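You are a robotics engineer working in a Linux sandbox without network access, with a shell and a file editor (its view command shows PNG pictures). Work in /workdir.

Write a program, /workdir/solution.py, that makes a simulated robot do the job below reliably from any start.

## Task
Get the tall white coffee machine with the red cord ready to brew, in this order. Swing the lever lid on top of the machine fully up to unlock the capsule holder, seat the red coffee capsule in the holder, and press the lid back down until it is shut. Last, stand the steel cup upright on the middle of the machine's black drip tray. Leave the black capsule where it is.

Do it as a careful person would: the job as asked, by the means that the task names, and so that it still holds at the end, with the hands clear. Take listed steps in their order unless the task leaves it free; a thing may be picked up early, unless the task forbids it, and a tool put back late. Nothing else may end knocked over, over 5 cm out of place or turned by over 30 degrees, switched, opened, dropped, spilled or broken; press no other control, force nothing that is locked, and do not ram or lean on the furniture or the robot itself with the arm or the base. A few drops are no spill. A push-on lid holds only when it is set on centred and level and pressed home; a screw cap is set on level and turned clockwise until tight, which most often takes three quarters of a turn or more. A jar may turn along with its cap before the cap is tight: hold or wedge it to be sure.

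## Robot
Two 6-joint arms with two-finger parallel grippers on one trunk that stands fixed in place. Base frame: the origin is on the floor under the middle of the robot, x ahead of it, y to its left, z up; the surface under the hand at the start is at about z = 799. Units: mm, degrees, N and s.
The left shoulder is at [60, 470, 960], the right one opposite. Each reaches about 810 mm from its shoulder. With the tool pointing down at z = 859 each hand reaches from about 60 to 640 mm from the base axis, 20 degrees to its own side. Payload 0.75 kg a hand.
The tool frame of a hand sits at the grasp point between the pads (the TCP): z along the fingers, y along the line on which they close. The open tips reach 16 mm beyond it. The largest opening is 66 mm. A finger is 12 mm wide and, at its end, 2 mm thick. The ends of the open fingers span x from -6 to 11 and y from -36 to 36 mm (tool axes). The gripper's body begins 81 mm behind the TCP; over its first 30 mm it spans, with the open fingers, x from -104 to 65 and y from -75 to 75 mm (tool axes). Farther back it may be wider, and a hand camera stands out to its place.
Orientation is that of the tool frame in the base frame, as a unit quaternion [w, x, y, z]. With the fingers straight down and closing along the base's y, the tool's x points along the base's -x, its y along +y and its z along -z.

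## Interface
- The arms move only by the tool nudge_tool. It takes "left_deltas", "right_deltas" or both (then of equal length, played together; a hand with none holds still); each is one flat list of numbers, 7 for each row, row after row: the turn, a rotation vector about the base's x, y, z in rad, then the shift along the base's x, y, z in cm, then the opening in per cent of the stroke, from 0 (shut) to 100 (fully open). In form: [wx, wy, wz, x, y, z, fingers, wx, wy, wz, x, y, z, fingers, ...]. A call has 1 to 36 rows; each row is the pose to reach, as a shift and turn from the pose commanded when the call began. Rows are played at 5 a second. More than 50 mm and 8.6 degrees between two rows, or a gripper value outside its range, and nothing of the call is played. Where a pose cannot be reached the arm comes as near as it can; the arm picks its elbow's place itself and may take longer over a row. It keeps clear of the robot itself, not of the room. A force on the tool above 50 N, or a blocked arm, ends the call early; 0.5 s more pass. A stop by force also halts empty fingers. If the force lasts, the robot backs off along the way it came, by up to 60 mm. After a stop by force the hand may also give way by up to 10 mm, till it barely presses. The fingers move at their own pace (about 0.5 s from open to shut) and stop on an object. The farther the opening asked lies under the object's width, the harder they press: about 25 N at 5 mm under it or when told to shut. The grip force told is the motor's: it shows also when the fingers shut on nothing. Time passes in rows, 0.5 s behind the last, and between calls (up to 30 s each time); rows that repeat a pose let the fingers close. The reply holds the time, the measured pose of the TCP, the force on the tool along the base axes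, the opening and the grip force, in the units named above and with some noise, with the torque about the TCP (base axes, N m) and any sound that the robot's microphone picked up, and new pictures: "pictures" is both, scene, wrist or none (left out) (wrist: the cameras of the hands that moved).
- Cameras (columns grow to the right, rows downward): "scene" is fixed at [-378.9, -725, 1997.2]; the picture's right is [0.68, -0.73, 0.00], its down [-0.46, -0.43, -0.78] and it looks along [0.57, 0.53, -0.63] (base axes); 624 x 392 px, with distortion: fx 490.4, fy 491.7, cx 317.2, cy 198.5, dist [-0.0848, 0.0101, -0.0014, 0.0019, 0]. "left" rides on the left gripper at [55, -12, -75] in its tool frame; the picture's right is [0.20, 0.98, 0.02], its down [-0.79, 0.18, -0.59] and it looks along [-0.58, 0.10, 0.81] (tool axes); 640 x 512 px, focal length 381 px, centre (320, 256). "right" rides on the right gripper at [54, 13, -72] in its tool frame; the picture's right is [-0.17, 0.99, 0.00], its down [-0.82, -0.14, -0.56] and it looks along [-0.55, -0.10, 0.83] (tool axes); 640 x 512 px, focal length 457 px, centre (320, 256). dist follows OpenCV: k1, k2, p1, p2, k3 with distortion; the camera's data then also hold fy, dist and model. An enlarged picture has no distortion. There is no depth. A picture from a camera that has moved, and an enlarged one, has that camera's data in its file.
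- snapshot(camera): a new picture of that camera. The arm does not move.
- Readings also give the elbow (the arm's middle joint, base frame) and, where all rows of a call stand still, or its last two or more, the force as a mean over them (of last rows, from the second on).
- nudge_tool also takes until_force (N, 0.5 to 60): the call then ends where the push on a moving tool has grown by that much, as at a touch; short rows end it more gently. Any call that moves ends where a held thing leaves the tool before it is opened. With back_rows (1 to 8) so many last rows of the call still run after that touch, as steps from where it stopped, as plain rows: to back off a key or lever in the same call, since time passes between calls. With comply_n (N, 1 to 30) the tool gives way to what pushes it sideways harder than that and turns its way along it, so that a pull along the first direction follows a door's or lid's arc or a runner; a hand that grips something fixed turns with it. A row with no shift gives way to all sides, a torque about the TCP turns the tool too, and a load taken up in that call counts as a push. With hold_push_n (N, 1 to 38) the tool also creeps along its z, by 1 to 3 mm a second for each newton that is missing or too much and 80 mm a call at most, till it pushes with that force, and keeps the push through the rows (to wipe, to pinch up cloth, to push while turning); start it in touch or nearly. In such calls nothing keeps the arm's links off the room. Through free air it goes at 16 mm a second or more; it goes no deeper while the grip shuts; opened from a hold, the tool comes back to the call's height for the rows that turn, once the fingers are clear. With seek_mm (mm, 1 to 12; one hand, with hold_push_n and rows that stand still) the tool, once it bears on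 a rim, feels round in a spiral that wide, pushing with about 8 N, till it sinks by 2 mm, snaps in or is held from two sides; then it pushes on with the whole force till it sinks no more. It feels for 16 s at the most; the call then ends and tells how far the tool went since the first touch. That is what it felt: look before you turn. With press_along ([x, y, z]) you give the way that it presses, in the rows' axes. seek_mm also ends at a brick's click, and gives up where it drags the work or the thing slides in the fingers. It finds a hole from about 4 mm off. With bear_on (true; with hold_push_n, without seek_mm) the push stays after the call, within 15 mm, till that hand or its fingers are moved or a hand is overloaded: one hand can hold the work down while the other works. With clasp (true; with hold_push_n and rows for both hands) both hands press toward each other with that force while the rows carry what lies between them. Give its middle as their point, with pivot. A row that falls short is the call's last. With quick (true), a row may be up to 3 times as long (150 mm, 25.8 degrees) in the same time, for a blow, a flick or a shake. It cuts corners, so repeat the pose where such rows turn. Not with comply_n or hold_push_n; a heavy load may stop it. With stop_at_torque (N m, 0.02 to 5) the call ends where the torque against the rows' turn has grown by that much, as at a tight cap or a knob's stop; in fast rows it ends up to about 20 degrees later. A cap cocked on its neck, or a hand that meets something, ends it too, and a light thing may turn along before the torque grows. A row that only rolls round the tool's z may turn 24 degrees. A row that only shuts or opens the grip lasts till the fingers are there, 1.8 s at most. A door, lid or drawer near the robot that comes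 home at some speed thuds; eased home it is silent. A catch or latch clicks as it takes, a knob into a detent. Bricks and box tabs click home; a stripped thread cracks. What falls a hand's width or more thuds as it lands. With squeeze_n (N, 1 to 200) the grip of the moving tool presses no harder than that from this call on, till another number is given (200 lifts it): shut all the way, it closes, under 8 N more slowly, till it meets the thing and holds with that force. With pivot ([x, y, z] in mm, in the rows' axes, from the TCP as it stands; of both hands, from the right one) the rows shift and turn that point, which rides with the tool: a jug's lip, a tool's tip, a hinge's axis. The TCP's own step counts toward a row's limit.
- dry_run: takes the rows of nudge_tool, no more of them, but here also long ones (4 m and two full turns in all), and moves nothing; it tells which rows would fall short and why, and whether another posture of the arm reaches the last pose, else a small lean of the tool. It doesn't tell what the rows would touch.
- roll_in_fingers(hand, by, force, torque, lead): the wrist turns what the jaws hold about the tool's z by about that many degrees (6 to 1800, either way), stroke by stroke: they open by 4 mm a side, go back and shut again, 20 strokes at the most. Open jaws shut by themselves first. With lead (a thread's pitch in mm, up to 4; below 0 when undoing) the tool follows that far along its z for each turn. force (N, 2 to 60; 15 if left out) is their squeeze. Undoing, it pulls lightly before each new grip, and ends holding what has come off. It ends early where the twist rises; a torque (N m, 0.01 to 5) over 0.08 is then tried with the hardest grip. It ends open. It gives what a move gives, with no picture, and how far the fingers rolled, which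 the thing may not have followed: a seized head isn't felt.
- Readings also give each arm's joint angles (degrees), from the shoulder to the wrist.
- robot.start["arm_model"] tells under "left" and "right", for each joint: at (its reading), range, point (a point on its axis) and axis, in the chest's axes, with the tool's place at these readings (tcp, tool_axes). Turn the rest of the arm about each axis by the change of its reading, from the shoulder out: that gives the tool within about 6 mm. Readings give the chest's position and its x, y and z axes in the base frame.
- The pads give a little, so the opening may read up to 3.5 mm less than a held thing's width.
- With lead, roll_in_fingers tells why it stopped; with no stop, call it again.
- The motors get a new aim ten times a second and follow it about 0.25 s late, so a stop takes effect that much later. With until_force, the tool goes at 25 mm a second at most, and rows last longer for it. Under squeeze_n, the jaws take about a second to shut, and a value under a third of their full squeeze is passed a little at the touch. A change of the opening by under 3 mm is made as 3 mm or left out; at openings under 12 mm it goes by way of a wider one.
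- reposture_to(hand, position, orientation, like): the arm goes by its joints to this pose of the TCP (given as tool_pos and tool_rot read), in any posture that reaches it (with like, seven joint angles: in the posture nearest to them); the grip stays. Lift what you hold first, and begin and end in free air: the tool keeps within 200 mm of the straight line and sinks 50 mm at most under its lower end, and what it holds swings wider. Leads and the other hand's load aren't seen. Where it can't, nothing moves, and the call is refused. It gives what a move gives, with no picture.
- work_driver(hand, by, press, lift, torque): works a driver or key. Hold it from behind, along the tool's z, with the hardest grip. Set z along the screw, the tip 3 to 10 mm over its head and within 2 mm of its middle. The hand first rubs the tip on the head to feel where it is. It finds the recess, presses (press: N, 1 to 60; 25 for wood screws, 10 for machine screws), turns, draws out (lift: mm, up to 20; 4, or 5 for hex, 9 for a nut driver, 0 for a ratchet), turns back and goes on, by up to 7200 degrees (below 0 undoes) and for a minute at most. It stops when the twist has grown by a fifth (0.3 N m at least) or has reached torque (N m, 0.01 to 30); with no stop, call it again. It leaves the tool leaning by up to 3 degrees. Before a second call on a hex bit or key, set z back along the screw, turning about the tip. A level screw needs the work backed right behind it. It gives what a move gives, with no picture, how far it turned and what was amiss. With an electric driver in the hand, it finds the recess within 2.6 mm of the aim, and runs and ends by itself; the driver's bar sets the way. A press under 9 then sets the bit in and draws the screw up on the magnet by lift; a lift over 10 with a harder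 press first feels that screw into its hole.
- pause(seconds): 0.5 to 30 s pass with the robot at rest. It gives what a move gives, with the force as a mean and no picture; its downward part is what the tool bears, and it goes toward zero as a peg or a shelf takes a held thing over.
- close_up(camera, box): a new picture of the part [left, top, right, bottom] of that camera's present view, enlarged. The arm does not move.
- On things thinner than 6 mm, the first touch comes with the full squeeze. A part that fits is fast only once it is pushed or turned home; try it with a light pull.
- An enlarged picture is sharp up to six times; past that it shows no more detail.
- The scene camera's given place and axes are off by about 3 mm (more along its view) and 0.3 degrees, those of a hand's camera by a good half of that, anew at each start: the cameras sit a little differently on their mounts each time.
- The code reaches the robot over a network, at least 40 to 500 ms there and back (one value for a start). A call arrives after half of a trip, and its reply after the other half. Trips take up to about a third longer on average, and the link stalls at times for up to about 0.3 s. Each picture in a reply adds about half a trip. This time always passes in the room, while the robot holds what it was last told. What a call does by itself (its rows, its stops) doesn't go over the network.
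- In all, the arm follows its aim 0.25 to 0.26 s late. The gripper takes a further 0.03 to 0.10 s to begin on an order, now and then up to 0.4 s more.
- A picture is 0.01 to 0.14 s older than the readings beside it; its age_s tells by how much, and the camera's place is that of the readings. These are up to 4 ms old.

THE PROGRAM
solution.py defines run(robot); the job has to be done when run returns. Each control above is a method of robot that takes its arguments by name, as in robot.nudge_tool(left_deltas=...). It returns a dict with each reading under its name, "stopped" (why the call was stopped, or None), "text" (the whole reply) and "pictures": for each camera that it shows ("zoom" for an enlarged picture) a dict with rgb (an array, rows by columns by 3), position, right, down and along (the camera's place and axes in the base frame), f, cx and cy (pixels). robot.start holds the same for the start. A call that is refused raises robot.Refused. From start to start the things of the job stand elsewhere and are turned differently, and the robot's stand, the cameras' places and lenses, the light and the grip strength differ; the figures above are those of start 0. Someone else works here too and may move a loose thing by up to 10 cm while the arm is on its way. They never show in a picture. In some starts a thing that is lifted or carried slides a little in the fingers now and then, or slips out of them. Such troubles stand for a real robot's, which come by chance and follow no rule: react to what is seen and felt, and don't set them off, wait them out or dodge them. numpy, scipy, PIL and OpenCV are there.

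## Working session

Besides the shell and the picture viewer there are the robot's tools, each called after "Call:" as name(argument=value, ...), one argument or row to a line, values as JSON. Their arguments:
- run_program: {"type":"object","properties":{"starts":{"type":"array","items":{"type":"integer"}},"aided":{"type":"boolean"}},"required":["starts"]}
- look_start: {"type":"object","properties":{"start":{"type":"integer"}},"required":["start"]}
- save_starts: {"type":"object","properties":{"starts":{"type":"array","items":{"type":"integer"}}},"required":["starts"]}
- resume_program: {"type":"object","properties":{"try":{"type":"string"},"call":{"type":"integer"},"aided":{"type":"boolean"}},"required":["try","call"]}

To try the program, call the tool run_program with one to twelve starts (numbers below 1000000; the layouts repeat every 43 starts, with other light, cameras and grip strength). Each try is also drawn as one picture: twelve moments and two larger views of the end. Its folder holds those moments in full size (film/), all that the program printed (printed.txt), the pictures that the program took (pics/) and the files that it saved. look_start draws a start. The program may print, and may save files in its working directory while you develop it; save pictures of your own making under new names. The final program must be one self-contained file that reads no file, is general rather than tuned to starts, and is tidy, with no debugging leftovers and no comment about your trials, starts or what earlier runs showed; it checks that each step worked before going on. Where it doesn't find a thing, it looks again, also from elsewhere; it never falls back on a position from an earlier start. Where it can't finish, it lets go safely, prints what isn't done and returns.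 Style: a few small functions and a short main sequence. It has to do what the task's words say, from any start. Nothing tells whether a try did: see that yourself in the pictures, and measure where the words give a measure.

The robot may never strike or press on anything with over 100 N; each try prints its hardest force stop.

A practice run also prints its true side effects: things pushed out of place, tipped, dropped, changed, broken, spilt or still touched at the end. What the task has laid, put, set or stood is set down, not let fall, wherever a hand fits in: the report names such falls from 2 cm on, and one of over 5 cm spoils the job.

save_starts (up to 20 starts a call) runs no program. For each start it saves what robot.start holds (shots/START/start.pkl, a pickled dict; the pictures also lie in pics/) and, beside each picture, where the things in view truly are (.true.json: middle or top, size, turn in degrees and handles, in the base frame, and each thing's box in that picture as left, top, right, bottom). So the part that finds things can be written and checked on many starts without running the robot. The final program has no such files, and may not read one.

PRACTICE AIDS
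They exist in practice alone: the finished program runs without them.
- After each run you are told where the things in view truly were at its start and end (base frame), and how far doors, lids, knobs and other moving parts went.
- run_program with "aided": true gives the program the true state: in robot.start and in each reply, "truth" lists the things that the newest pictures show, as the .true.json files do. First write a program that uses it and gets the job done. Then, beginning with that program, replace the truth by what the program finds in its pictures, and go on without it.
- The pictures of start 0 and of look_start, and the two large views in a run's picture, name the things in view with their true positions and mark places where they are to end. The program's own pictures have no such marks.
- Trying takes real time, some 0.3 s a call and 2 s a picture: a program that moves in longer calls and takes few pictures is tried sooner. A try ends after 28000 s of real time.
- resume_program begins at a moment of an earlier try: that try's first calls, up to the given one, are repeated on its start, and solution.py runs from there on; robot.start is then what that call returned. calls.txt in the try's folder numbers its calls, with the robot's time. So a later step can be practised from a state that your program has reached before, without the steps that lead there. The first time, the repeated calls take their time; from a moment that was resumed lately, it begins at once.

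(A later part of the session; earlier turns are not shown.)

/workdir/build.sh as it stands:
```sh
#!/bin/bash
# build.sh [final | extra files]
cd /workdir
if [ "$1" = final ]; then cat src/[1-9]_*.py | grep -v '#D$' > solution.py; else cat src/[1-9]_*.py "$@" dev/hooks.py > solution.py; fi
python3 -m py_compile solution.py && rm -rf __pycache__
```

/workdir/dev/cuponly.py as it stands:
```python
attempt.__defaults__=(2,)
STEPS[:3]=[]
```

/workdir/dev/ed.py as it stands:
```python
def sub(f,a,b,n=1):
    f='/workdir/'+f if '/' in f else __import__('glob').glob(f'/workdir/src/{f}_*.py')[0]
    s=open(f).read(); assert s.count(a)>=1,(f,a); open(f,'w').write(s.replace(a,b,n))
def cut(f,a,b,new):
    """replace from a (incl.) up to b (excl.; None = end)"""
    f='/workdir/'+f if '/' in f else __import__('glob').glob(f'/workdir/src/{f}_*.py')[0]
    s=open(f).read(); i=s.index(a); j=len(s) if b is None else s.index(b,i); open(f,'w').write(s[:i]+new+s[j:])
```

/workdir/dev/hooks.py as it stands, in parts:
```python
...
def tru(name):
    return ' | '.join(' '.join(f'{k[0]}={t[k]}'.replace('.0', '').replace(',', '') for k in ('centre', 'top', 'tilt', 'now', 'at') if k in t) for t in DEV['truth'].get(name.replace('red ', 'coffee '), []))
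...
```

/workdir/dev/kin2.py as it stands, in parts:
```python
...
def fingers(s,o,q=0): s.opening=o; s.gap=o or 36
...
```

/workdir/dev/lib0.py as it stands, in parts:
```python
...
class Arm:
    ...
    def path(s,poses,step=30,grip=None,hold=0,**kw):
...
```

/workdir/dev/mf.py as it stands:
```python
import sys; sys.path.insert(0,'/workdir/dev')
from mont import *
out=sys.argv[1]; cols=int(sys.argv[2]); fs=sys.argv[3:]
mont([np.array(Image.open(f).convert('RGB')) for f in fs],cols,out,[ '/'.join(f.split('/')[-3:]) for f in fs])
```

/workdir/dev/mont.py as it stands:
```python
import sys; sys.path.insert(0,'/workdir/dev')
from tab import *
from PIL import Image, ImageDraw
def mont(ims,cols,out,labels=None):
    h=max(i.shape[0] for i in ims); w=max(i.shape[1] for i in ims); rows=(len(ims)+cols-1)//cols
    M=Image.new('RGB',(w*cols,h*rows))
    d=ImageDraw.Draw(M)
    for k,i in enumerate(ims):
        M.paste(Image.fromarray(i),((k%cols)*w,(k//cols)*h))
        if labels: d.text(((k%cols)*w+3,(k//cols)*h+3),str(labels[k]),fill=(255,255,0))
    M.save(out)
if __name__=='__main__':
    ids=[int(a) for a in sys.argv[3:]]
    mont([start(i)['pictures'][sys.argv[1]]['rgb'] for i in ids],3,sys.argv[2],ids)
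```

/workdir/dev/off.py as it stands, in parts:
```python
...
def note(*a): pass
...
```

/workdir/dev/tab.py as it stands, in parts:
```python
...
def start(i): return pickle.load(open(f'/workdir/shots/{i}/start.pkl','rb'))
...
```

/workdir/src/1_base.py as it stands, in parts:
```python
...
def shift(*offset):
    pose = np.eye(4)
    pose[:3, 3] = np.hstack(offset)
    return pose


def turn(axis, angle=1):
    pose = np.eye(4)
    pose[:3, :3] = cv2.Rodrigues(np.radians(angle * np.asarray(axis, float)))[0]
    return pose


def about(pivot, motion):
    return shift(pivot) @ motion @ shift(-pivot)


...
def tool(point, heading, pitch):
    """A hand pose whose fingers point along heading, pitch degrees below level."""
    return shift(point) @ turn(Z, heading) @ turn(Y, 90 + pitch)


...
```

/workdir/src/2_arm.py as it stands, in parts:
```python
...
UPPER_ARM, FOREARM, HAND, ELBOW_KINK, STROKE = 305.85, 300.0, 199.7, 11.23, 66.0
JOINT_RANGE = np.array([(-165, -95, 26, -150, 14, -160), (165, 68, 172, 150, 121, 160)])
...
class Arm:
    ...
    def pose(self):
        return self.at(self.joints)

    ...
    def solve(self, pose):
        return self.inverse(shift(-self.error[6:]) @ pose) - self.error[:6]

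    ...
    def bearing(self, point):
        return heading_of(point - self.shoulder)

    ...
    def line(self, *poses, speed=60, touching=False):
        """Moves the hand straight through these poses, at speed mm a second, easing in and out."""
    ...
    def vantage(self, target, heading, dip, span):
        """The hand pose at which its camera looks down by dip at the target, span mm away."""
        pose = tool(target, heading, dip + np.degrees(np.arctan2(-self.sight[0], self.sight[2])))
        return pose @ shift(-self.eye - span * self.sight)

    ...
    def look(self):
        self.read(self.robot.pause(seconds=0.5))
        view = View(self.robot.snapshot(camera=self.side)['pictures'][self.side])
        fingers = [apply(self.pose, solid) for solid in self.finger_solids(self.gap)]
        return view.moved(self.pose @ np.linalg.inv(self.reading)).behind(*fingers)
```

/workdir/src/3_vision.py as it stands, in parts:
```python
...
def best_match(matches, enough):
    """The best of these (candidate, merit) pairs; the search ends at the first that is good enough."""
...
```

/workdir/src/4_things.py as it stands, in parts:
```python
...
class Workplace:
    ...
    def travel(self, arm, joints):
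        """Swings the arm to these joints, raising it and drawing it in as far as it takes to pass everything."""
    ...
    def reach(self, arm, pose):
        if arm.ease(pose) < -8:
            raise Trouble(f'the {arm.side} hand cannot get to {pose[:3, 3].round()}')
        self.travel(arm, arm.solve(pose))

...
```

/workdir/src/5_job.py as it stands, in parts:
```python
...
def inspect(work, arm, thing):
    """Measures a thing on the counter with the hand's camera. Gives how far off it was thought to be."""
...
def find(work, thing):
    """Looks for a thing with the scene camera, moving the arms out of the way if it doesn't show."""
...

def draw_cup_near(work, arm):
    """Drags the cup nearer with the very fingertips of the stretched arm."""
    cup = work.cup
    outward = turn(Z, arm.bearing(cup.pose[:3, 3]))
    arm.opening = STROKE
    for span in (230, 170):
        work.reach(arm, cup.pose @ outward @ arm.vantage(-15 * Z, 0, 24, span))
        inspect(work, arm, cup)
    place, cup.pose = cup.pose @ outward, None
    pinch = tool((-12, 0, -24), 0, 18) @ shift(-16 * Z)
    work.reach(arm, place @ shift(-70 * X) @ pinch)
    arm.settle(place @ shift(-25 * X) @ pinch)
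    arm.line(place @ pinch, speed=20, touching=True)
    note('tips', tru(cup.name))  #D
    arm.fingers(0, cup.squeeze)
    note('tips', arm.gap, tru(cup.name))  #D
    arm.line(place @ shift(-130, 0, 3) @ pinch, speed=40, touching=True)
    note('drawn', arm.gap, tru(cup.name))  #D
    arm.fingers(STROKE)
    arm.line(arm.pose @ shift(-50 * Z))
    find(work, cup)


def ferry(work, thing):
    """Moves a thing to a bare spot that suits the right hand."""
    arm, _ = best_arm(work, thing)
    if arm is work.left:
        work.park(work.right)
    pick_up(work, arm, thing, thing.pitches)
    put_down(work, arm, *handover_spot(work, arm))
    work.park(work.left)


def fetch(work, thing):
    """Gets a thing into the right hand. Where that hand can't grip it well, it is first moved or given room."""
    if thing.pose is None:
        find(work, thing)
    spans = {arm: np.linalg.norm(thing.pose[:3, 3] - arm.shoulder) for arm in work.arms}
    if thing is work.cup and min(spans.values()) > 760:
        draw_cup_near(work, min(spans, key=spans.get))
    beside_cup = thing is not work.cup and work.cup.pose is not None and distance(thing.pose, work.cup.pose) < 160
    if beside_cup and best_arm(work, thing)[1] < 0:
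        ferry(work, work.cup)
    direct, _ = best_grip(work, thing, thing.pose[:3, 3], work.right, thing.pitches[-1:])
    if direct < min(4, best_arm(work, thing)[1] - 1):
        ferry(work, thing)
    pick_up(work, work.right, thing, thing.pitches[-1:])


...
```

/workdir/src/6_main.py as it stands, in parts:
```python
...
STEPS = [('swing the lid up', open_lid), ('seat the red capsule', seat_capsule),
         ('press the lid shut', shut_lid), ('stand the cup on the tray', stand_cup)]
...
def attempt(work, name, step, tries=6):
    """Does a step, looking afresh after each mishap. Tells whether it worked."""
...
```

```bash
cd /workdir && python3 - <<'E'
import sys; sys.path.insert(0,'dev')
from ed import *
cut('5','def draw_cup_near','def ferry','''def draw_cup_near(work, arm):
    """Drags the cup nearer with the very fingertips of the stretched arm."""
    cup = work.cup
    outward = turn(Z, arm.bearing(cup.pose[:3, 3]))
    arm.opening = STROKE
    work.reach(arm, cup.pose @ outward @ arm.vantage(-15 * Z, 0, 24, 230))
    inspect(work, arm, cup)
    pinches = [cup.pose @ outward @ tool((-short, 0, -8), 0, 20) @ shift(-16 * Z) for short in range(13, 28)]
    pinch, _ = best_match(((pinch, JOINT_RANGE[1, 1] - arm.solve(pinch)[1]) for pinch in pinches), -2)
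    near = shift(6 * Z - 110 * outward[:3, 0]) @ pinch @ about(16 * Z, turn(Y, 14))
    note('pinch', [p is pinch for p in pinches].index(True) + 13, arm.solve(pinch), arm.solve(near))  #D
    work.travel(arm, arm.solve(near))
    arm.line(pinch, speed=40, touching=True)
    note('tips', tru(cup.name))  #D
    arm.look()  #D
    arm.fingers(0, cup.squeeze)
    note('tips', arm.gap, tru(cup.name))  #D
    arm.look()  #D
    arm.line(near, speed=40, touching=True)
    note('drawn', arm.gap, tru(cup.name))  #D
    arm.fingers(STROKE)
    arm.line(near @ shift(-50 * Z))
    find(work, cup)


''')
sub('5','> 760:','> 745:')
E
./build.sh dev/cuponly.py
```

```text
(no output)
```

Call:
resume_program(
  try="023_start41",
  call=85,
  aided=true,
)

```text
start 41: the program ran to its end; ended at 180 s after 0 calls; force stops 0; side effects: none; picture: runs/030_start41/film.png
truly, at the start (base frame, mm): capsule lid middle [471.0, -782.0, 1138.0], turned to -0.0 degrees (shut 0.0, open 100.0); coffee capsule middle [730.0, -304.0, 808.0], turned -58.0 degrees; capsule holder top [467.0, -780.0, 1099.0], turned -120.0 degrees; steel cup middle [828.0, -182.0, 837.0], turned 159.0 degrees; coffee machine drip tray top [444.0, -767.0, 861.0], turned -120.0 degrees; long coffee key middle [400.0, -762.0, 1037.0], slid to -0.0 (shut 0.0, open 2.0); espresso key middle [418.0, -731.0, 1037.0], slid to -0.0 (shut 0.0, open 2.0); capsule coffee machine middle [510.0, -805.0, 956.0], turned -120.0 degrees
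truly, at the end (base frame, mm): capsule lid middle [460.0, -774.0, 1138.0], turned to -0.0 degrees (shut 0.0, open 100.0); capsule holder top [456.0, -773.0, 1099.0], turned -120.0 degrees; steel cup middle [828.0, -182.0, 837.0], turned 159.0 degrees; coffee machine drip tray top [433.0, -759.0, 861.0], turned -120.0 degrees; espresso key middle [407.0, -723.0, 1037.0], slid to -0.0 (shut 0.0, open 2.0); long coffee key middle [389.0, -754.0, 1037.0], slid to -0.0 (shut 0.0, open 2.0); capsule coffee machine middle [499.0, -798.0, 956.0], turned -120.0 degrees; coffee machine tank middle [586.0, -849.0, 934.0], turned -120.0 degrees
truly, parts that move: capsule lid turns from 0 (shut) to 100 (open) degrees: -0 at the start, -0 to 100 on the way, -0 at the end; long coffee key slides from 0 (shut) to 2 (open) mm: -0 at the start, -0 to -0 on the way, -0 at the end; espresso key slides from 0 (shut) to 2 (open) mm: -0 at the start, -0 to -0 on the way, -0 at the end; humidifier mist dial turns from 0 (shut) to 120 (open) degrees: 0 at the start, 0 to 0 on the way, 0 at the end; long counter near door turns from 0 (shut) to 100 (open) degrees: 0 at the start, 0 to 0 on the way, 0 at the end
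CRASH KeyError('left')
```

```bash
cd /workdir && d=$(ls -d runs/* | tail -1); echo $d; sed -n '/inspect/,$p' $d/log.txt | head -40 | cut -c1-170
```

```text
runs/030_start41
```

```bash
cd /workdir && cat > dev/cuponly.py <<'E'
attempt.__defaults__=(2,)
STEPS[:3]=[]
_run0=run
def run(robot):
    for c in ('left','right','scene'):
        if c not in robot.start['pictures']: robot.start['pictures'][c]=robot.snapshot(camera=c)['pictures'][c]
    _run0(robot)
E
./build.sh dev/cuponly.py
```

```text
(no output)
```

Call:
resume_program(
  try="023_start41",
  call=85,
  aided=true,
)

```text
start 41: the program ran to its end; ended at 279 s after 56 calls; force stops 0; side effects: none; picture: runs/031_start41/film.png
truly, at the start (base frame, mm): capsule lid middle [471.0, -782.0, 1138.0], turned to -0.0 degrees (shut 0.0, open 100.0); coffee capsule middle [730.0, -304.0, 808.0], turned -58.0 degrees; capsule holder top [467.0, -780.0, 1099.0], turned -120.0 degrees; steel cup middle [828.0, -182.0, 837.0], turned 159.0 degrees; coffee machine drip tray top [444.0, -767.0, 861.0], turned -120.0 degrees; long coffee key middle [400.0, -762.0, 1037.0], slid to -0.0 (shut 0.0, open 2.0); espresso key middle [418.0, -731.0, 1037.0], slid to -0.0 (shut 0.0, open 2.0); capsule coffee machine middle [510.0, -805.0, 956.0], turned -120.0 degrees
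truly, at the end (base frame, mm): capsule lid middle [460.0, -774.0, 1138.0], turned to -0.0 degrees (shut 0.0, open 100.0); capsule holder top [456.0, -773.0, 1099.0], turned -120.0 degrees; steel cup middle [846.0, -103.0, 837.0], turned 160.0 degrees; coffee machine drip tray top [433.0, -759.0, 861.0], turned -120.0 degrees; capsule coffee machine middle [499.0, -798.0, 956.0], turned -120.0 degrees
truly, parts that move: capsule lid turns from 0 (shut) to 100 (open) degrees: -0 at the start, -0 to -0 on the way, -0 at the end; long coffee key slides from 0 (shut) to 2 (open) mm: -0 at the start, -0 to -0 on the way, -0 at the end; espresso key slides from 0 (shut) to 2 (open) mm: -0 at the start, -0 to -0 on the way, -0 at the end; humidifier mist dial turns from 0 (shut) to 120 (open) degrees: 0 at the start, 0 to 0 on the way, 0 at the end; long counter near door turns from 0 (shut) to 100 (open) degrees: 0 at the start, 0 to 0 on the way, 0 at the end; toaster browning dial turns from 0 (shut) to 250 (open) degrees: 100 at the start, 100 to 100 on the way, 100 at the end
Trying to stand the cup on the tray: the steel cup does not stand where it was expected
Trying to stand the cup on the tray: the right hand cannot get to [ 712. -134.  927.]
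Not done: stand the cup on the tray
```

```bash
cd /workdir && d=$(ls -d runs/* | tail -1); echo $d; sed -n '/inspect/,$p' $d/log.txt | head -30 | cut -c1-170
```

```text
runs/031_start41
26 inspect steel cup [823.4 -185.1 882.6] (array([822.7, -181.9, 886 ]), np.float64(1.0)) c=[828 -182 837] t=0 a=26
26   correct r [-0 0 -3.4 0.9 -0.5 0 ] -> [0.7 0.6 0.4 -1.8 -2 -0.7 -12.8 -0.2 17.7]
26 pinch 27 [19.8 71.6 29.1 1.7 10.4 0.9] [19.8 43.2 75.4 1.5 6.4 1 ]
26  travel right [(0, 0)] -48.9
27   mv r 10 [679.2 -232.1 900.2] e [-2.1 1.2 6.8] q [20 42 77 3 5 -1] F [21 8 -4] 65.7
28   mv r 17 [781.5 -196.2 887.5] e [-1.1 -1.1 3.5] q [20 70 32 1 8 1] F [-26 -8 4] 65.7
28 tips c=[828 -182 837] t=0 a=28
31   fingers 0 0.0
31 tips 0.0 c=[835 -180 840] t=8 a=31
34   mv r 17 [679.8 -235.2 898.3] e [-1.4 -2.2 4.8] q [20 42 77 1 5 1] F [20 6 -8] 0.0
34 drawn 0.0 c=[829 -182 837] t=0 a=34
35   fingers 66.0 65.9
36   mv r 8 [640 -247.8 925.8] e [-2.2 -0.7 4.4] q [20 32 89 -4 2 6] F [18 7 -5] 65.9
40 spot steel cup [823.9 -184.7 882.6] stretch% 100.2
40 PICK right steel cup -13.4 0.0 45.0
40  travel right [(0, 0)] -47.8
41   mv r 12 [713 -188.8 953.1] e [-3.5 2.2 3.6] q [23 54 37 -1 44 4] F [-32 -14 -4] 50.0
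43 inspect steel cup [823.9 -184.7 882.6] (array([824 , -180.5, 886.1]), np.float64(0.5)) c=[829 -182 837] t=0 a=43
43   correct r [0 -0 -3.5 0.4 -0.3 0 ] -> [0.7 0.6 0.3 -1.8 -2 -0.7 -13 -0.2 17.4]
44   mv r 8 [728.8 -181.5 908.8] e [-2.9 1.6 2.3] q [23 64 26 -1 45 4] F [-17 -7 2] 50.0
45   mv r 7 [730 -182.3 908.3] e [-1.7 0.8 1.8] q [23 64 25 0 45 4] F [1 1 4] 50.0
46   mv r 7 [729.4 -183.7 907.5] e [-2.3 -0.5 1 ] q [23 64 26 -1 45 4] F [-9 -3 -3] 50.0
48 inspect steel cup [823.9 -179.9 886.1] False c=[846 -103 837] t=0 a=48
48 TROUBLE the steel cup does not stand where it was expected
48  travel left [(0, 0)] -2.9
48  travel left [(0, 0)] -2.9
48  travel left [(0, 0)] -2.9
48  travel right [(0, 0)] -5.2
49   mv r 25 [180.3 -472.6 1012.1] e [-3 2.1 3.4] q [1 -64 147 0 76 0] F [7 3 6] 50.0
49  travel right [(0, 0)] -3.6
```

```bash
cd /workdir && ls runs/031_start41/pics | tr '\n' ' '; python3 dev/mf.py dev/m1.png 2 $(ls runs/031_start41/pics/*right.png | sed -n '6,7p')
```

```text
111_right.json 111_right.png 112_left.json 112_left.png 113_scene.json 113_scene.png 115_scene.json 115_scene.png 116_zoom.json 116_zoom.png 117_scene.json 117_scene.png 118_zoom.json 118_zoom.png 119_zoom.json 119_zoom.png 120_zoom.json 120_zoom.png 121_scene.json 121_scene.png 122_zoom.json 122_zoom.png 123_zoom.json 123_zoom.png 124_scene.json 124_scene.png 125_zoom.json 125_zoom.png 126_zoom.json 126_zoom.png 127_zoom.json 127_zoom.png 130_right.json 130_right.png 134_right.json 134_right.png 139_right.json 139_right.png 144_right.json 144_right.png 147_right.json 147_right.png 152_scene.json 152_scene.png 153_zoom.json 153_zoom.png 154_zoom.json 154_zoom.png 155_zoom.json 155_zoom.png 158_right.json 158_right.png 164_right.json 164_right.png 169_right.json 169_right.png 170_scene.json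 170_scene.png 171_zoom.json 171_zoom.png 172_zoom.json 172_zoom.png 
```

View /workdir/dev/m1.png

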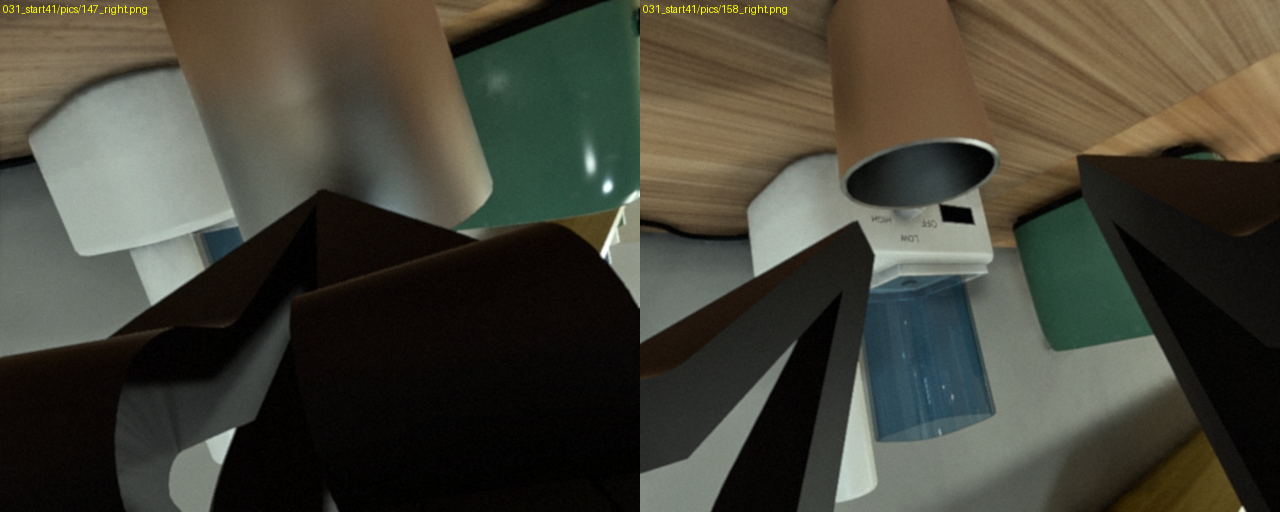

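```bash
cd /workdir && cp src/5_job.py dev/5_job_with_drag.py && python3 - <<'E'
import sys; sys.path.insert(0,'dev')
from ed import *
cut('5','def draw_cup_near','def ferry','')
cut('5','    spans = {arm:','    beside_cup','')
E
cat > dev/keepend.py <<'E'
attempt.__defaults__=(4,)
E
./build.sh dev/keepend.py
```

```text
(no output)
```

Call:
run_program(
  starts=[301,302,303,304,305,306,307,308,309,310,311,312],
)

```text
start 301: the program ran to its end; ended at 393 s after 195 calls; force stops 0; side effects: none; picture: runs/032_start301/film.png
truly, at the start (base frame, mm): capsule lid middle [554.0, -216.0, 1143.0], turned to -0.0 degrees (shut 0.0, open 100.0); coffee capsule middle [471.0, 359.0, 813.0], turned -3.0 degrees; steel cup middle [413.0, 546.0, 839.0], turned 108.0 degrees; coffee machine drip tray top [522.0, -217.0, 866.0], turned -88.0 degrees; long coffee key middle [482.0, -236.0, 1042.0], slid to -0.0 (shut 0.0, open 2.0); television power key middle [575.0, -612.0, 1064.0], slid to -0.0 (shut 0.0, open 2.0); espresso key middle [481.0, -200.0, 1042.0], slid to -0.0 (shut 0.0, open 2.0); capsule coffee machine middle [599.0, -215.0, 962.0], turned -88.0 degrees
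truly, at the end (base frame, mm): capsule lid middle [554.0, -214.0, 1143.0], turned to -0.0 degrees (shut 0.0, open 100.0); coffee capsule middle [552.0, -216.0, 1118.0], turned -94.0 degrees; steel cup middle [519.0, -211.0, 906.0], turned 54.0 degrees; coffee machine drip tray top [522.0, -216.0, 866.0], turned -89.0 degrees; long coffee key middle [482.0, -235.0, 1042.0], slid to -0.0 (shut 0.0, open 2.0); espresso key middle [481.0, -199.0, 1042.0], slid to -0.0 (shut 0.0, open 2.0); strapped cable middle [457.0, -780.0, 842.0], turned -166.0 degrees; strapped cable middle [461.0, -782.0, 813.0], turned -111.0 degrees
truly, parts that move: capsule lid turns from 0 (shut) to 100 (open) degrees: -0 at the start, -0 to 100 on the way, -0 at the end; long coffee key slides from 0 (shut) to 2 (open) mm: -0 at the start, -0 to -0 on the way, -0 at the end; television power key slides from 0 (shut) to 2 (open) mm: -0 at the start, -0 to -0 on the way, -0 at the end; espresso key slides from 0 (shut) to 2 (open) mm: -0 at the start, -0 to -0 on the way, -0 at the end; humidifier mist dial turns from 0 (shut) to 120 (open) degrees: 0 at the start, 0 to 0 on the way, 0 at the end; toaster lever slides from 0 (shut) to 76 (open) mm: -0 at the start, -0 to -0 on the way, -0 at the end; long counter near door turns from 0 (shut) to 100 (open) degrees: 0 at the start, 0 to 0 on the way, 0 at the end; toaster browning dial turns from 0 (shut) to 250 (open) degrees: 100 at the start, 100 to 100 on the way, 100 at the end
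The machine is ready to brew.

start 302: the program ran to its end; ended at 293 s after 170 calls; force stops 0; side effects: none; picture: runs/032_start302/film.png
truly, at the start (base frame, mm): capsule lid middle [544.0, -338.0, 1145.0], turned to -0.0 degrees (shut 0.0, open 100.0); coffee capsule middle [382.0, 125.0, 814.0], turned -39.0 degrees; steel cup middle [459.0, 399.0, 839.0], turned -127.0 degrees; coffee machine drip tray top [512.0, -342.0, 868.0], turned -84.0 degrees; espresso key middle [470.0, -329.0, 1044.0], slid to -0.0 (shut 0.0, open 2.0); capsule coffee machine middle [589.0, -334.0, 963.0], turned -84.0 degrees; television power key middle [594.0, -732.0, 1066.0], slid to -0.0 (shut 0.0, open 2.0); humidifier mist dial middle [592.0, 443.0, 843.0], turned to 0.0 degrees (shut 0.0, open 120.0); humidifier tank middle [678.0, 494.0, 956.0], turned -92.0 degrees; long spoon middle [318.0, 768.0, 803.0], turned 178.0 degrees
truly, at the end (base frame, mm): capsule lid middle [544.0, -338.0, 1145.0], turned to -0.0 degrees (shut 0.0, open 100.0); coffee capsule middle [544.0, -339.0, 1119.0], turned -94.0 degrees; steel cup middle [513.0, -341.0, 906.0], turned -174.0 degrees; long coffee key middle [474.0, -363.0, 1044.0], slid to -0.0 (shut 0.0, open 2.0); espresso key middle [470.0, -327.0, 1044.0], slid to -0.0 (shut 0.0, open 2.0); long spoon middle [318.0, 768.0, 803.0], turned 178.0 degrees; capsule coffee machine middle [589.0, -334.0, 963.0], turned -84.0 degrees; toaster browning dial middle [444.0, 763.0, 839.0], turned to 100.0 degrees (shut 0.0, open 250.0); humidifier mist dial middle [592.0, 443.0, 843.0], turned to 0.0 degrees (shut 0.0, open 120.0)
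truly, parts that move: capsule lid turns from 0 (shut) to 100 (open) degrees: -0 at the start, -0 to 100 on the way, -0 at the end; espresso key slides from 0 (shut) to 2 (open) mm: -0 at the start, -0 to -0 on the way, -0 at the end; television power key slides from 0 (shut) to 2 (open) mm: -0 at the start, -0 to -0 on the way, -0 at the end; humidifier mist dial turns from 0 (shut) to 120 (open) degrees: 0 at the start, 0 to 0 on the way, 0 at the end; toaster browning dial turns from 0 (shut) to 250 (open) degrees: 100 at the start, 100 to 100 on the way, 100 at the end; long coffee key slides from 0 (shut) to 2 (open) mm: -0 at the start, -0 to -0 on the way, -0 at the end; long counter near door turns from 0 (shut) to 100 (open) degrees: 0 at the start, 0 to 0 on the way, 0 at the end; long counter far door turns from 0 (shut) to 100 (open) degrees: 0 at the start, 0 to 0 on the way, 0 at the end
The machine is ready to brew.

start 303: the program ran to its end; ended at 313 s after 180 calls; force stops 0; side effects: none; picture: runs/032_start303/film.png
truly, at the start (base frame, mm): capsule lid middle [564.0, -339.0, 1146.0], turned to -0.0 degrees (shut 0.0, open 100.0); coffee capsule middle [526.0, 182.0, 816.0], turned 125.0 degrees; steel cup middle [484.0, 304.0, 845.0], turned -154.0 degrees; coffee machine drip tray top [532.0, -341.0, 869.0], turned -87.0 degrees; long coffee key middle [493.0, -361.0, 1045.0], slid to -0.0 (shut 0.0, open 2.0); espresso key middle [491.0, -325.0, 1045.0], slid to -0.0 (shut 0.0, open 2.0); capsule coffee machine middle [609.0, -337.0, 964.0], turned -87.0 degrees; long spoon middle [390.0, 778.0, 804.0], turned 175.0 degrees
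truly, at the end (base frame, mm): capsule lid middle [564.0, -339.0, 1146.0], turned to -0.0 degrees (shut 0.0, open 100.0); coffee capsule middle [563.0, -339.0, 1121.0], turned 67.0 degrees; steel cup middle [530.0, -336.0, 912.0], turned -157.0 degrees; coffee machine drip tray top [532.0, -342.0, 869.0], turned -87.0 degrees; long coffee key middle [493.0, -362.0, 1045.0], slid to -0.0 (shut 0.0, open 2.0); espresso key middle [491.0, -326.0, 1045.0], slid to -0.0 (shut 0.0, open 2.0); long spoon middle [390.0, 778.0, 804.0], turned 175.0 degrees; capsule coffee machine middle [609.0, -337.0, 964.0], turned -87.0 degrees
truly, parts that move: capsule lid turns from 0 (shut) to 100 (open) degrees: -0 at the start, -0 to 100 on the way, -0 at the end; long coffee key slides from 0 (shut) to 2 (open) mm: -0 at the start, -0 to -0 on the way, -0 at the end; espresso key slides from 0 (shut) to 2 (open) mm: -0 at the start, -0 to -0 on the way, -0 at the end; humidifier mist dial turns from 0 (shut) to 120 (open) degrees: 0 at the start, 0 to 0 on the way, 0 at the end; long counter near door turns from 0 (shut) to 100 (open) degrees: 0 at the start, 0 to 0 on the way, 0 at the end; long counter far door turns from 0 (shut) to 100 (open) degrees: 0 at the start, 0 to 0 on the way, 0 at the end; toaster browning dial turns from 0 (shut) to 250 (open) degrees: 100 at the start, 100 to 100 on the way, 100 at the end
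The machine is ready to brew.

start 304: the program ran to its end; ended at 357 s after 205 calls; force stops 0; side effects: none; picture: runs/032_start304/film.png
truly, at the start (base frame, mm): capsule lid middle [627.0, -384.0, 1143.0], turned to -0.0 degrees (shut 0.0, open 100.0); coffee capsule middle [497.0, 152.0, 813.0], turned 71.0 degrees; capsule holder top [623.0, -385.0, 1104.0], turned -88.0 degrees; steel cup middle [576.0, 285.0, 839.0], turned -118.0 degrees; coffee machine drip tray top [596.0, -386.0, 866.0], turned -88.0 degrees; long coffee key middle [556.0, -405.0, 1042.0], slid to -0.0 (shut 0.0, open 2.0); capsule coffee machine middle [673.0, -383.0, 961.0], turned -88.0 degrees
truly, at the end (base frame, mm): capsule lid middle [627.0, -384.0, 1143.0], turned to -0.0 degrees (shut 0.0, open 100.0); steel cup middle [592.0, -386.0, 906.0], turned -139.0 degrees; coffee machine drip tray top [596.0, -386.0, 866.0], turned -88.0 degrees; long coffee key middle [556.0, -405.0, 1042.0], slid to -0.0 (shut 0.0, open 2.0); espresso key middle [555.0, -369.0, 1042.0], slid to -0.0 (shut 0.0, open 2.0)
truly, parts that move: capsule lid turns from 0 (shut) to 100 (open) degrees: -0 at the start, -0 to 100 on the way, -0 at the end; long coffee key slides from 0 (shut) to 2 (open) mm: -0 at the start, -0 to -0 on the way, -0 at the end; espresso key slides from 0 (shut) to 2 (open) mm: -0 at the start, -0 to -0 on the way, -0 at the end; humidifier mist dial turns from 0 (shut) to 120 (open) degrees: 0 at the start, 0 to 0 on the way, 0 at the end; long counter near door turns from 0 (shut) to 100 (open) degrees: 0 at the start, 0 to 0 on the way, 0 at the end; long counter far door turns from 0 (shut) to 100 (open) degrees: 0 at the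 start, 0 to 0 on the way, 0 at the end
Trying to stand the cup on the tray: the steel cup does not stand where it was expected
The machine is ready to brew.

start 305: the program ran to its end; ended at 313 s after 186 calls; force stops 0; side effects: none; picture: runs/032_start305/film.png
truly, at the start (base frame, mm): capsule lid middle [610.0, -375.0, 1145.0], turned to -0.0 degrees (shut 0.0, open 100.0); coffee capsule middle [536.0, 141.0, 815.0], turned -135.0 degrees; steel cup middle [508.0, 275.0, 839.0], turned 0.0 degrees; coffee machine drip tray top [579.0, -377.0, 868.0], turned -86.0 degrees; long coffee key middle [540.0, -398.0, 1044.0], slid to -0.0 (shut 0.0, open 2.0); espresso key middle [537.0, -362.0, 1044.0], slid to -0.0 (shut 0.0, open 2.0); capsule coffee machine middle [656.0, -372.0, 963.0], turned -86.0 degrees; long spoon middle [427.0, 740.0, 803.0], turned 176.0 degrees
truly, at the end (base frame, mm): capsule lid middle [610.0, -374.0, 1145.0], turned to -0.0 degrees (shut 0.0, open 100.0); coffee capsule middle [606.0, -377.0, 1120.0], turned 160.0 degrees; steel cup middle [576.0, -376.0, 906.0], turned -32.0 degrees; coffee machine drip tray top [579.0, -377.0, 868.0], turned -86.0 degrees; long coffee key middle [539.0, -397.0, 1044.0], slid to -0.0 (shut 0.0, open 2.0); espresso key middle [537.0, -361.0, 1044.0], slid to -0.0 (shut 0.0, open 2.0); long spoon middle [427.0, 740.0, 803.0], turned 176.0 degrees
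truly, parts that move: capsule lid turns from 0 (shut) to 100 (open) degrees: -0 at the start, -0 to 100 on the way, -0 at the end; long coffee key slides from 0 (shut) to 2 (open) mm: -0 at the start, -0 to -0 on the way, -0 at the end; espresso key slides from 0 (shut) to 2 (open) mm: -0 at the start, -0 to -0 on the way, -0 at the end; humidifier mist dial turns from 0 (shut) to 120 (open) degrees: 0 at the start, 0 to 0 on the way, 0 at the end; long counter near door turns from 0 (shut) to 100 (open) degrees: 0 at the start, 0 to 0 on the way, 0 at the end; long counter far door turns from 0 (shut) to 100 (open) degrees: 0 at the start, 0 to 0 on the way, 0 at the end
The machine is ready to brew.

start 306: the program ran to its end; ended at 319 s after 186 calls; force stops 0; side effects: none; picture: runs/032_start306/film.png
truly, at the start (base frame, mm): capsule lid middle [594.0, -302.0, 1140.0], turned to -0.0 degrees (shut 0.0, open 100.0); coffee capsule middle [415.0, 227.0, 809.0], turned 12.0 degrees; steel cup middle [556.0, 336.0, 834.0], turned 51.0 degrees; coffee machine drip tray top [563.0, -307.0, 863.0], turned -82.0 degrees; long coffee key middle [525.0, -331.0, 1039.0], slid to -0.0 (shut 0.0, open 2.0); espresso key middle [520.0, -295.0, 1039.0], slid to -0.0 (shut 0.0, open 2.0); capsule coffee machine middle [639.0, -296.0, 958.0], turned -82.0 degrees; television power key middle [659.0, -694.0, 1061.0], slid to -0.0 (shut 0.0, open 2.0); humidifier mist dial middle [614.0, 480.0, 838.0], turned to 0.0 degrees (shut 0.0, open 120.0)
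truly, at the end (base frame, mm): capsule lid middle [594.0, -302.0, 1140.0], turned to -0.0 degrees (shut 0.0, open 100.0); coffee capsule middle [589.0, -302.0, 1114.0], turned -37.0 degrees; steel cup middle [562.0, -305.0, 901.0], turned 39.0 degrees; long coffee key middle [525.0, -330.0, 1039.0], slid to -0.0 (shut 0.0, open 2.0); long spoon middle [328.0, 796.0, 798.0], turned 180.0 degrees; espresso key middle [520.0, -294.0, 1039.0], slid to -0.0 (shut 0.0, open 2.0)
truly, parts that move: capsule lid turns from 0 (shut) to 100 (open) degrees: -0 at the start, -0 to 100 on the way, -0 at the end; long coffee key slides from 0 (shut) to 2 (open) mm: -0 at the start, -0 to -0 on the way, -0 at the end; espresso key slides from 0 (shut) to 2 (open) mm: -0 at the start, -0 to -0 on the way, -0 at the end; television power key slides from 0 (shut) to 2 (open) mm: -0 at the start, -0 to -0 on the way, -0 at the end; humidifier mist dial turns from 0 (shut) to 120 (open) degrees: 0 at the start, 0 to 0 on the way, 0 at the end; long counter near door turns from 0 (shut) to 100 (open) degrees: 0 at the start, 0 to 0 on the way, 0 at the end; long counter far door turns from 0 (shut) to 100 (open) degrees: 0 at the start, 0 to 0 on the way, 0 at the end; toaster browning dial turns from 0 (shut) to 250 (open) degrees: 100 at the start, 100 to 100 on the way, 100 at the end
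The machine is ready to brew.

start 307: the program ran to its end; ended at 355 s after 209 calls; force stops 0; side effects: none; picture: runs/032_start307/film.png
truly, at the start (base frame, mm): capsule lid middle [561.0, -294.0, 1138.0], turned to -0.0 degrees (shut 0.0, open 100.0); coffee capsule middle [476.0, 212.0, 808.0], turned 177.0 degrees; steel cup middle [489.0, 360.0, 833.0], turned 83.0 degrees; coffee machine drip tray top [530.0, -299.0, 861.0], turned -83.0 degrees; television power key middle [622.0, -686.0, 1059.0], slid to -0.0 (shut 0.0, open 2.0); capsule coffee machine middle [606.0, -289.0, 956.0], turned -83.0 degrees; humidifier mist dial middle [589.0, 488.0, 836.0], turned to 0.0 degrees (shut 0.0, open 120.0); humidifier tank middle [673.0, 542.0, 949.0], turned -91.0 degrees
truly, at the end (base frame, mm): capsule lid middle [561.0, -293.0, 1138.0], turned to -0.0 degrees (shut 0.0, open 100.0); steel cup middle [527.0, -296.0, 900.0], turned 47.0 degrees; coffee machine drip tray top [530.0, -297.0, 861.0], turned -83.0 degrees; humidifier mist dial middle [589.0, 488.0, 836.0], turned to 0.0 degrees (shut 0.0, open 120.0); capsule coffee machine middle [606.0, -288.0, 956.0], turned -83.0 degrees
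truly, parts that move: capsule lid turns from 0 (shut) to 100 (open) degrees: -0 at the start, -0 to 100 on the way, -0 at the end; television power key slides from 0 (shut) to 2 (open) mm: -0 at the start, -0 to -0 on the way, -0 at the end; humidifier mist dial turns from 0 (shut) to 120 (open) degrees: 0 at the start, 0 to 0 on the way, 0 at the end; toaster browning dial turns from 0 (shut) to 250 (open) degrees: 100 at the start, 100 to 100 on the way, 100 at the end; long coffee key slides from 0 (shut) to 2 (open) mm: -0 at the start, -0 to -0 on the way, -0 at the end; espresso key slides from 0 (shut) to 2 (open) mm: -0 at the start, -0 to -0 on the way, -0 at the end
Trying to stand the cup on the tray: the steel cup does not stand where it was expected
The machine is ready to brew.

start 308: the program ran to its end; ended at 318 s after 190 calls; force stops 0; side effects: none; picture: runs/032_start308/film.png
truly, at the start (base frame, mm): capsule lid middle [591.0, -368.0, 1147.0], turned to -0.0 degrees (shut 0.0, open 100.0); coffee capsule middle [526.0, 248.0, 817.0], turned 110.0 degrees; steel cup middle [445.0, 374.0, 843.0], turned -72.0 degrees; coffee machine drip tray top [560.0, -371.0, 870.0], turned -87.0 degrees; long coffee key middle [520.0, -391.0, 1046.0], slid to -0.0 (shut 0.0, open 2.0); capsule coffee machine middle [636.0, -367.0, 966.0], turned -87.0 degrees; long spoon middle [425.0, 749.0, 806.0], turned 175.0 degrees
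truly, at the end (base frame, mm): capsule lid middle [591.0, -368.0, 1147.0], turned to -0.0 degrees (shut 0.0, open 100.0); steel cup middle [561.0, -368.0, 910.0], turned -68.0 degrees; coffee machine drip tray top [559.0, -371.0, 870.0], turned -87.0 degrees; capsule coffee machine middle [636.0, -367.0, 966.0], turned -87.0 degrees
truly, parts that move: capsule lid turns from 0 (shut) to 100 (open) degrees: -0 at the start, -0 to 100 on the way, -0 at the end; long coffee key slides from 0 (shut) to 2 (open) mm: -0 at the start, -0 to -0 on the way, -0 at the end; espresso key slides from 0 (shut) to 2 (open) mm: -0 at the start, -0 to -0 on the way, -0 at the end; humidifier mist dial turns from 0 (shut) to 120 (open) degrees: 0 at the start, 0 to 0 on the way, 0 at the end
The machine is ready to brew.

start 309: the program ran to its end; ended at 337 s after 188 calls; force stops 0; side effects: none; picture: runs/032_start309/film.png
truly, at the start (base frame, mm): capsule lid middle [576.0, -304.0, 1145.0], turned to -0.0 degrees (shut 0.0, open 100.0); coffee capsule middle [329.0, 201.0, 815.0], turned 118.0 degrees; steel cup middle [474.0, 257.0, 839.0], turned 19.0 degrees; coffee machine drip tray top [545.0, -309.0, 868.0], turned -82.0 degrees; capsule coffee machine middle [621.0, -298.0, 964.0], turned -82.0 degrees; humidifier mist dial middle [594.0, 478.0, 843.0], turned to 0.0 degrees (shut 0.0, open 120.0); humidifier tank middle [677.0, 534.0, 956.0], turned -90.0 degrees; long spoon middle [307.0, 793.0, 804.0], turned -180.0 degrees
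truly, at the end (base frame, mm): capsule lid middle [576.0, -304.0, 1145.0], turned to -0.0 degrees (shut 0.0, open 100.0); steel cup middle [545.0, -308.0, 906.0], turned 2.0 degrees; coffee machine drip tray top [545.0, -309.0, 868.0], turned -82.0 degrees
truly, parts that move: capsule lid turns from 0 (shut) to 100 (open) degrees: -0 at the start, -0 to 100 on the way, -0 at the end; humidifier mist dial turns from 0 (shut) to 120 (open) degrees: 0 at the start, 0 to 0 on the way, 0 at the end; toaster browning dial turns from 0 (shut) to 250 (open) degrees: 100 at the start, 100 to 100 on the way, 100 at the end; espresso key slides from 0 (shut) to 2 (open) mm: -0 at the start, -0 to -0 on the way, -0 at the end; long coffee key slides from 0 (shut) to 2 (open) mm: -0 at the start, -0 to -0 on the way, -0 at the end; long counter near door turns from 0 (shut) to 100 (open) degrees: 0 at the start, 0 to 0 on the way, 0 at the end; long counter far door turns from 0 (shut) to 100 (open) degrees: 0 at the start, 0 to 0 on the way, 0 at the end
The machine is ready to brew.

start 310: the program ran to its end; ended at 375 s after 261 calls; force stops 0; side effects: none; picture: runs/032_start310/film.png
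truly, at the start (base frame, mm): capsule lid middle [556.0, -266.0, 1135.0], turned to -0.0 degrees (shut 0.0, open 100.0); coffee capsule middle [394.0, 204.0, 805.0], turned 25.0 degrees; capsule holder top [552.0, -268.0, 1096.0], turned -81.0 degrees; steel cup middle [332.0, 369.0, 828.0], turned 170.0 degrees; coffee machine drip tray top [525.0, -272.0, 858.0], turned -81.0 degrees; humidifier mist dial middle [556.0, 516.0, 833.0], turned to 0.0 degrees (shut 0.0, open 120.0); humidifier tank middle [638.0, 573.0, 946.0], turned -89.0 degrees; capsule coffee machine middle [601.0, -260.0, 954.0], turned -81.0 degrees
truly, at the end (base frame, mm): capsule lid middle [556.0, -266.0, 1135.0], turned to -0.0 degrees (shut 0.0, open 100.0); capsule holder top [551.0, -267.0, 1096.0], turned -81.0 degrees; steel cup middle [529.0, -269.0, 895.0], turned 155.0 degrees; coffee machine drip tray top [525.0, -271.0, 858.0], turned -81.0 degrees; humidifier mist dial middle [556.0, 516.0, 833.0], turned to 0.0 degrees (shut 0.0, open 120.0)
truly, parts that move: capsule lid turns from 0 (shut) to 100 (open) degrees: -0 at the start, -0 to 100 on the way, -0 at the end; humidifier mist dial turns from 0 (shut) to 120 (open) degrees: 0 at the start, 0 to 0 on the way, 0 at the end; espresso key slides from 0 (shut) to 2 (open) mm: -0 at the start, -0 to -0 on the way, -0 at the end; long coffee key slides from 0 (shut) to 2 (open) mm: -0 at the start, -0 to -0 on the way, -0 at the end
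Trying to stand the cup on the tray: the steel cup does not stand where it was expected
Trying to stand the cup on the tray: the steel cup was not found
The machine is ready to brew.

start 311: the program ran to its end; ended at 291 s after 150 calls; force stops 0; side effects: none; picture: runs/032_start311/film.png
truly, at the start (base frame, mm): capsule lid middle [381.0, -844.0, 1151.0], turned to -0.0 degrees (shut 0.0, open 100.0); coffee capsule middle [647.0, -431.0, 820.0], turned 148.0 degrees; capsule holder top [377.0, -842.0, 1112.0], turned -126.0 degrees; steel cup middle [719.0, -208.0, 848.0], turned -154.0 degrees; coffee machine drip tray top [355.0, -826.0, 874.0], turned -126.0 degrees; long coffee key middle [311.0, -817.0, 1050.0], slid to -0.0 (shut 0.0, open 2.0); espresso key middle [332.0, -788.0, 1050.0], slid to -0.0 (shut 0.0, open 2.0); capsule coffee machine middle [418.0, -871.0, 969.0], turned -126.0 degrees
truly, at the end (base frame, mm): capsule lid middle [381.0, -843.0, 1151.0], turned to -0.0 degrees (shut 0.0, open 100.0); capsule holder top [377.0, -841.0, 1112.0], turned -126.0 degrees; steel cup middle [355.0, -823.0, 915.0], turned 164.0 degrees; coffee machine drip tray top [355.0, -826.0, 874.0], turned -126.0 degrees
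truly, parts that move: capsule lid turns from 0 (shut) to 100 (open) degrees: -0 at the start, -0 to 100 on the way, -0 at the end; long coffee key slides from 0 (shut) to 2 (open) mm: -0 at the start, -0 to -0 on the way, -0 at the end; espresso key slides from 0 (shut) to 2 (open) mm: -0 at the start, -0 to -0 on the way, -0 at the end; humidifier mist dial turns from 0 (shut) to 120 (open) degrees: 0 at the start, 0 to 0 on the way, 0 at the end; long counter near door turns from 0 (shut) to 100 (open) degrees: 0 at the start, 0 to 0 on the way, 0 at the end; long counter far door turns from 0 (shut) to 100 (open) degrees: 0 at the start, 0 to 0 on the way, 0 at the end; toaster browning dial turns from 0 (shut) to 250 (open) degrees: 100 at the start, 100 to 100 on the way, 100 at the end
Trying to stand the cup on the tray: the steel cup does not stand where it was expected
The machine is ready to brew.

start 312: the program ran to its end; ended at 320 s after 195 calls; force stops 0; side effects: none; picture: runs/032_start312/film.png
truly, at the start (base frame, mm): capsule lid middle [560.0, -331.0, 1146.0], turned to -0.0 degrees (shut 0.0, open 100.0); coffee capsule middle [391.0, 191.0, 815.0], turned -129.0 degrees; steel cup middle [505.0, 246.0, 843.0], turned 145.0 degrees; coffee machine drip tray top [528.0, -333.0, 868.0], turned -86.0 degrees; capsule coffee machine middle [605.0, -328.0, 964.0], turned -86.0 degrees; long spoon middle [367.0, 783.0, 804.0], turned 176.0 degrees
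truly, at the end (base frame, mm): capsule lid middle [560.0, -332.0, 1146.0], turned to -0.0 degrees (shut 0.0, open 100.0); steel cup middle [530.0, -334.0, 910.0], turned 152.0 degrees; coffee machine drip tray top [529.0, -335.0, 868.0], turned -86.0 degrees; long coffee key middle [490.0, -356.0, 1044.0], slid to -0.0 (shut 0.0, open 2.0); capsule coffee machine middle [605.0, -329.0, 964.0], turned -86.0 degrees
truly, parts that move: capsule lid turns from 0 (shut) to 100 (open) degrees: -0 at the start, -0 to 100 on the way, -0 at the end; espresso key slides from 0 (shut) to 2 (open) mm: -0 at the start, -0 to -0 on the way, -0 at the end; long coffee key slides from 0 (shut) to 2 (open) mm: -0 at the start, -0 to -0 on the way, -0 at the end; humidifier mist dial turns from 0 (shut) to 120 (open) degrees: 0 at the start, 0 to 0 on the way, 0 at the end
The machine is ready to brew.
```

```bash
cd /workdir && for s in 304 307 311; do ./lg $s 'DONE press' | grep -e inspect -e spot -e TROUBLE -e PICK | head -7 | cut -c1-140; done; ./lg 310 'DONE press' | grep -v correct | cut -c1-140; ls runs/032_start310/pics/*scene.png | tr '\n' ' ' | sed 's/runs[^ ]*pics.//g'
```

```text
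112 PICK left steel cup 11.7 -0.0 65.0
115 inspect steel cup [573.8 286.8 875.5] (array([570.9, 284.7, 874.3]), np.float64(0.9)) 
118 inspect steel cup [569.7 284.6 873.9] False 
118 TROUBLE the steel cup does not stand where it was expected
125 spot steel cup [602.5 238.6 865.5] stretch% 101.1
126 PICK left steel cup 11.7 0.0 65.0
129 inspect steel cup [602.5 238.6 865.5] (array([597.8, 239.1, 872 ]), np.float64(0.6)) 
116 PICK left steel cup 11.7 0.0 65.0
119 inspect steel cup [485.4 355.3 875.5] (array([488.7, 351.1, 874.3]), np.float64(0.7)) 
122 inspect steel cup [488.5 350.6 874.5] False 
122 TROUBLE the steel cup does not stand where it was expected
129 spot steel cup [532.1 331.8 879 ] stretch% 99.9
130 PICK left steel cup 11.7 -0.0 65.0
133 inspect steel cup [532.1 331.8 879 ] (array([535.3, 326.3, 874.6]), np.float64(0.6)) 
83 PICK right steel cup 11.7 15.0 45.0
86 inspect steel cup [713 -210.8 889.8] (array([704.7, -213.1, 886.5]), np.float64(1.5)) 
89 inspect steel cup [704.8 -213 886.9] False 
89 TROUBLE the steel cup does not stand where it was expected
95 spot steel cup [712.9 -211.3 889.3] stretch% 100.8
95 PICK right steel cup 11.7 15.0 45.0
100 inspect steel cup [712.9 -211.3 889.3] (array([706.4, -214 , 886.6]), np.float64(1.7)) 
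== /workdir/runs/032_start310
128 DONE press the lid shut
129 PICK left steel cup 11.7 -15.0 65.0
132 inspect steel cup [335.5 374.5 876 ] (array([330.1, 374.6, 873.2]), np.float64(0.8)) 
135 inspect steel cup [330.9 373.2 874.1] False 
135 TROUBLE the steel cup does not stand where it was expected
139   sight 1.0
170 TROUBLE the steel cup was not found
173   sight 0.99
179 spot steel cup [311.1 325.8 880.8] stretch% 99.6
180 PICK left steel cup 11.7 -15.0 65.0
183 inspect steel cup [311.1 325.8 880.8] (array([304.8, 323.6, 875 ]), np.float64(0.7)) 
183 spare [534.2 164.8 819.3]
186 inspect steel cup [305.3 322.7 875.7] (array([307.6, 318.7, 874.2]), np.float64(0.8)) 
186 spare [532.9 162.5 822.9]
192 hold 2.5 [7 -32 -6] False 
192 handover 15.6 [377.1 -4.2 874.3] -74.7
195 hold 2.5 [7 -32 -6] False 
199 PUT 15.0 [5.4 7.6 10.1]
199 release 
201 released 
202 PICK right steel cup 11.1 -30.0 45.0
205 inspect steel cup [378.8 -8.7 888.6] (array([384.5, -12.1, 877.5]), np.float64(1.1)) 
208 inspect steel cup [384.2 -11.9 877.6] (array([384.3, -10.3, 876.6]), np.float64(1.0)) 
214 hold 5.0 [7.9 -29.8 -10.7] False 
214 VIA 9.2 [56.8 13 121 -75.7 23.2 104.2]
218 hold 4.5 [7.9 -29.8 -10.7] False 
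227 PUT 0.52 [-0.5 -2.6 -0.4 -3 -1.2 1.2 3.3]
227 STAND 9 
227 release 
229 released 
233   sight 1.0
233 cup on tray [-31.4 -0.5 77.9] 0.69 
241   sight 1.0
241 cup on tray [-23.7 1.5 78.4] 0.37 
250   sight 1.0
250 cup on tray [-1.9 5.5 76.6] 0.42 
259   sight 1.0
259 cup on tray [2.1 1 76 ] 0.23 
259 DONE stand the cup on the tray
261 END t 375.1
000_scene.png 004_scene.png 006_scene.png 010_scene.png 012_scene.png 044_scene.png 049_scene.png 053_scene.png 058_scene.png 165_scene.png 172_scene.png 178_scene.png 184_scene.png 190_scene.png 199_scene.png 
```

```bash
cd /workdir && r=runs/032_start310; python3 dev/mf.py dev/m1.png 2 $r/pics/{165,172,190,199}_scene.png runs/032_start311/ov_089_*.jpg $(ls $r/ov_141*.jpg | head -1); ./lg 310 '^192 handover' -m | head -14 | cut -c1-140; ls $r | grep -E 'ov_1[4-7]' | tr '\n' ' '
```

```text
== /workdir/runs/032_start310
192 handover 15.6 [377.1 -4.2 874.3] -74.7
192  travel left [(0, 0)] -2.0
193   mv l 21 [410.4 -4.6 902.9] e [0 -0.2 1 ] q [-50 36 72 -14 50 30] F [-13 16 -1] 2.5
195 hold 2.5 [7 -32 -6] False 
196   mv l 6 [409.4 -4.6 887.3] e [-0.9 -0.3 5.3] q [-50 37 74 -15 47 32] F [-8 9 8] 2.5
197   mv l 1 [411 -6.6 887 ] e [0.7 -2.3 7.5] q [-50 37 73 -15 47 32] F [-11 13 7] 2.5
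198   mv l 1 [412.4 -7.9 887 ] e [2.1 -3.6 10 ] q [-50 37 74 -15 46 32] F [3 -2 14] 2.8
199   mv l 1 [412.5 -8.9 886.9] e [0.2 -1 -0.1] q [-50 37 74 -15 46 32] F [12 -15 2] 2.5
199 PUT 15.0 [5.4 7.6 10.1]
199 release 
200   fingers 50 50.2
201   mv l 12 [404.3 14 953.5] e [-0.7 -1.4 2.9] q [-49 29 76 -15 52 32] F [11 -13 -4] 50.2
201 released 
ov_141_094.jpg ov_142_095.jpg ov_143_096.jpg ov_144_097.jpg ov_145_098.jpg ov_148_099.jpg ov_149_100.jpg ov_150_101.jpg ov_151_102.jpg ov_152_103.jpg ov_154_104.jpg ov_155_105.jpg ov_156_106.jpg ov_157_107.jpg ov_158_108.jpg ov_160_109.jpg ov_161_110.jpg ov_162_111.jpg ov_163_112.jpg ov_164_113.jpg ov_166_114.jpg ov_167_115.jpg ov_168_116.jpg ov_169_117.jpg ov_170_118.jpg ov_173_119.jpg ov_173_120.jpg ov_175_121.jpg ov_176_122.jpg ov_177_123.jpg ov_178_124.jpg ov_179_125.jpg 
```

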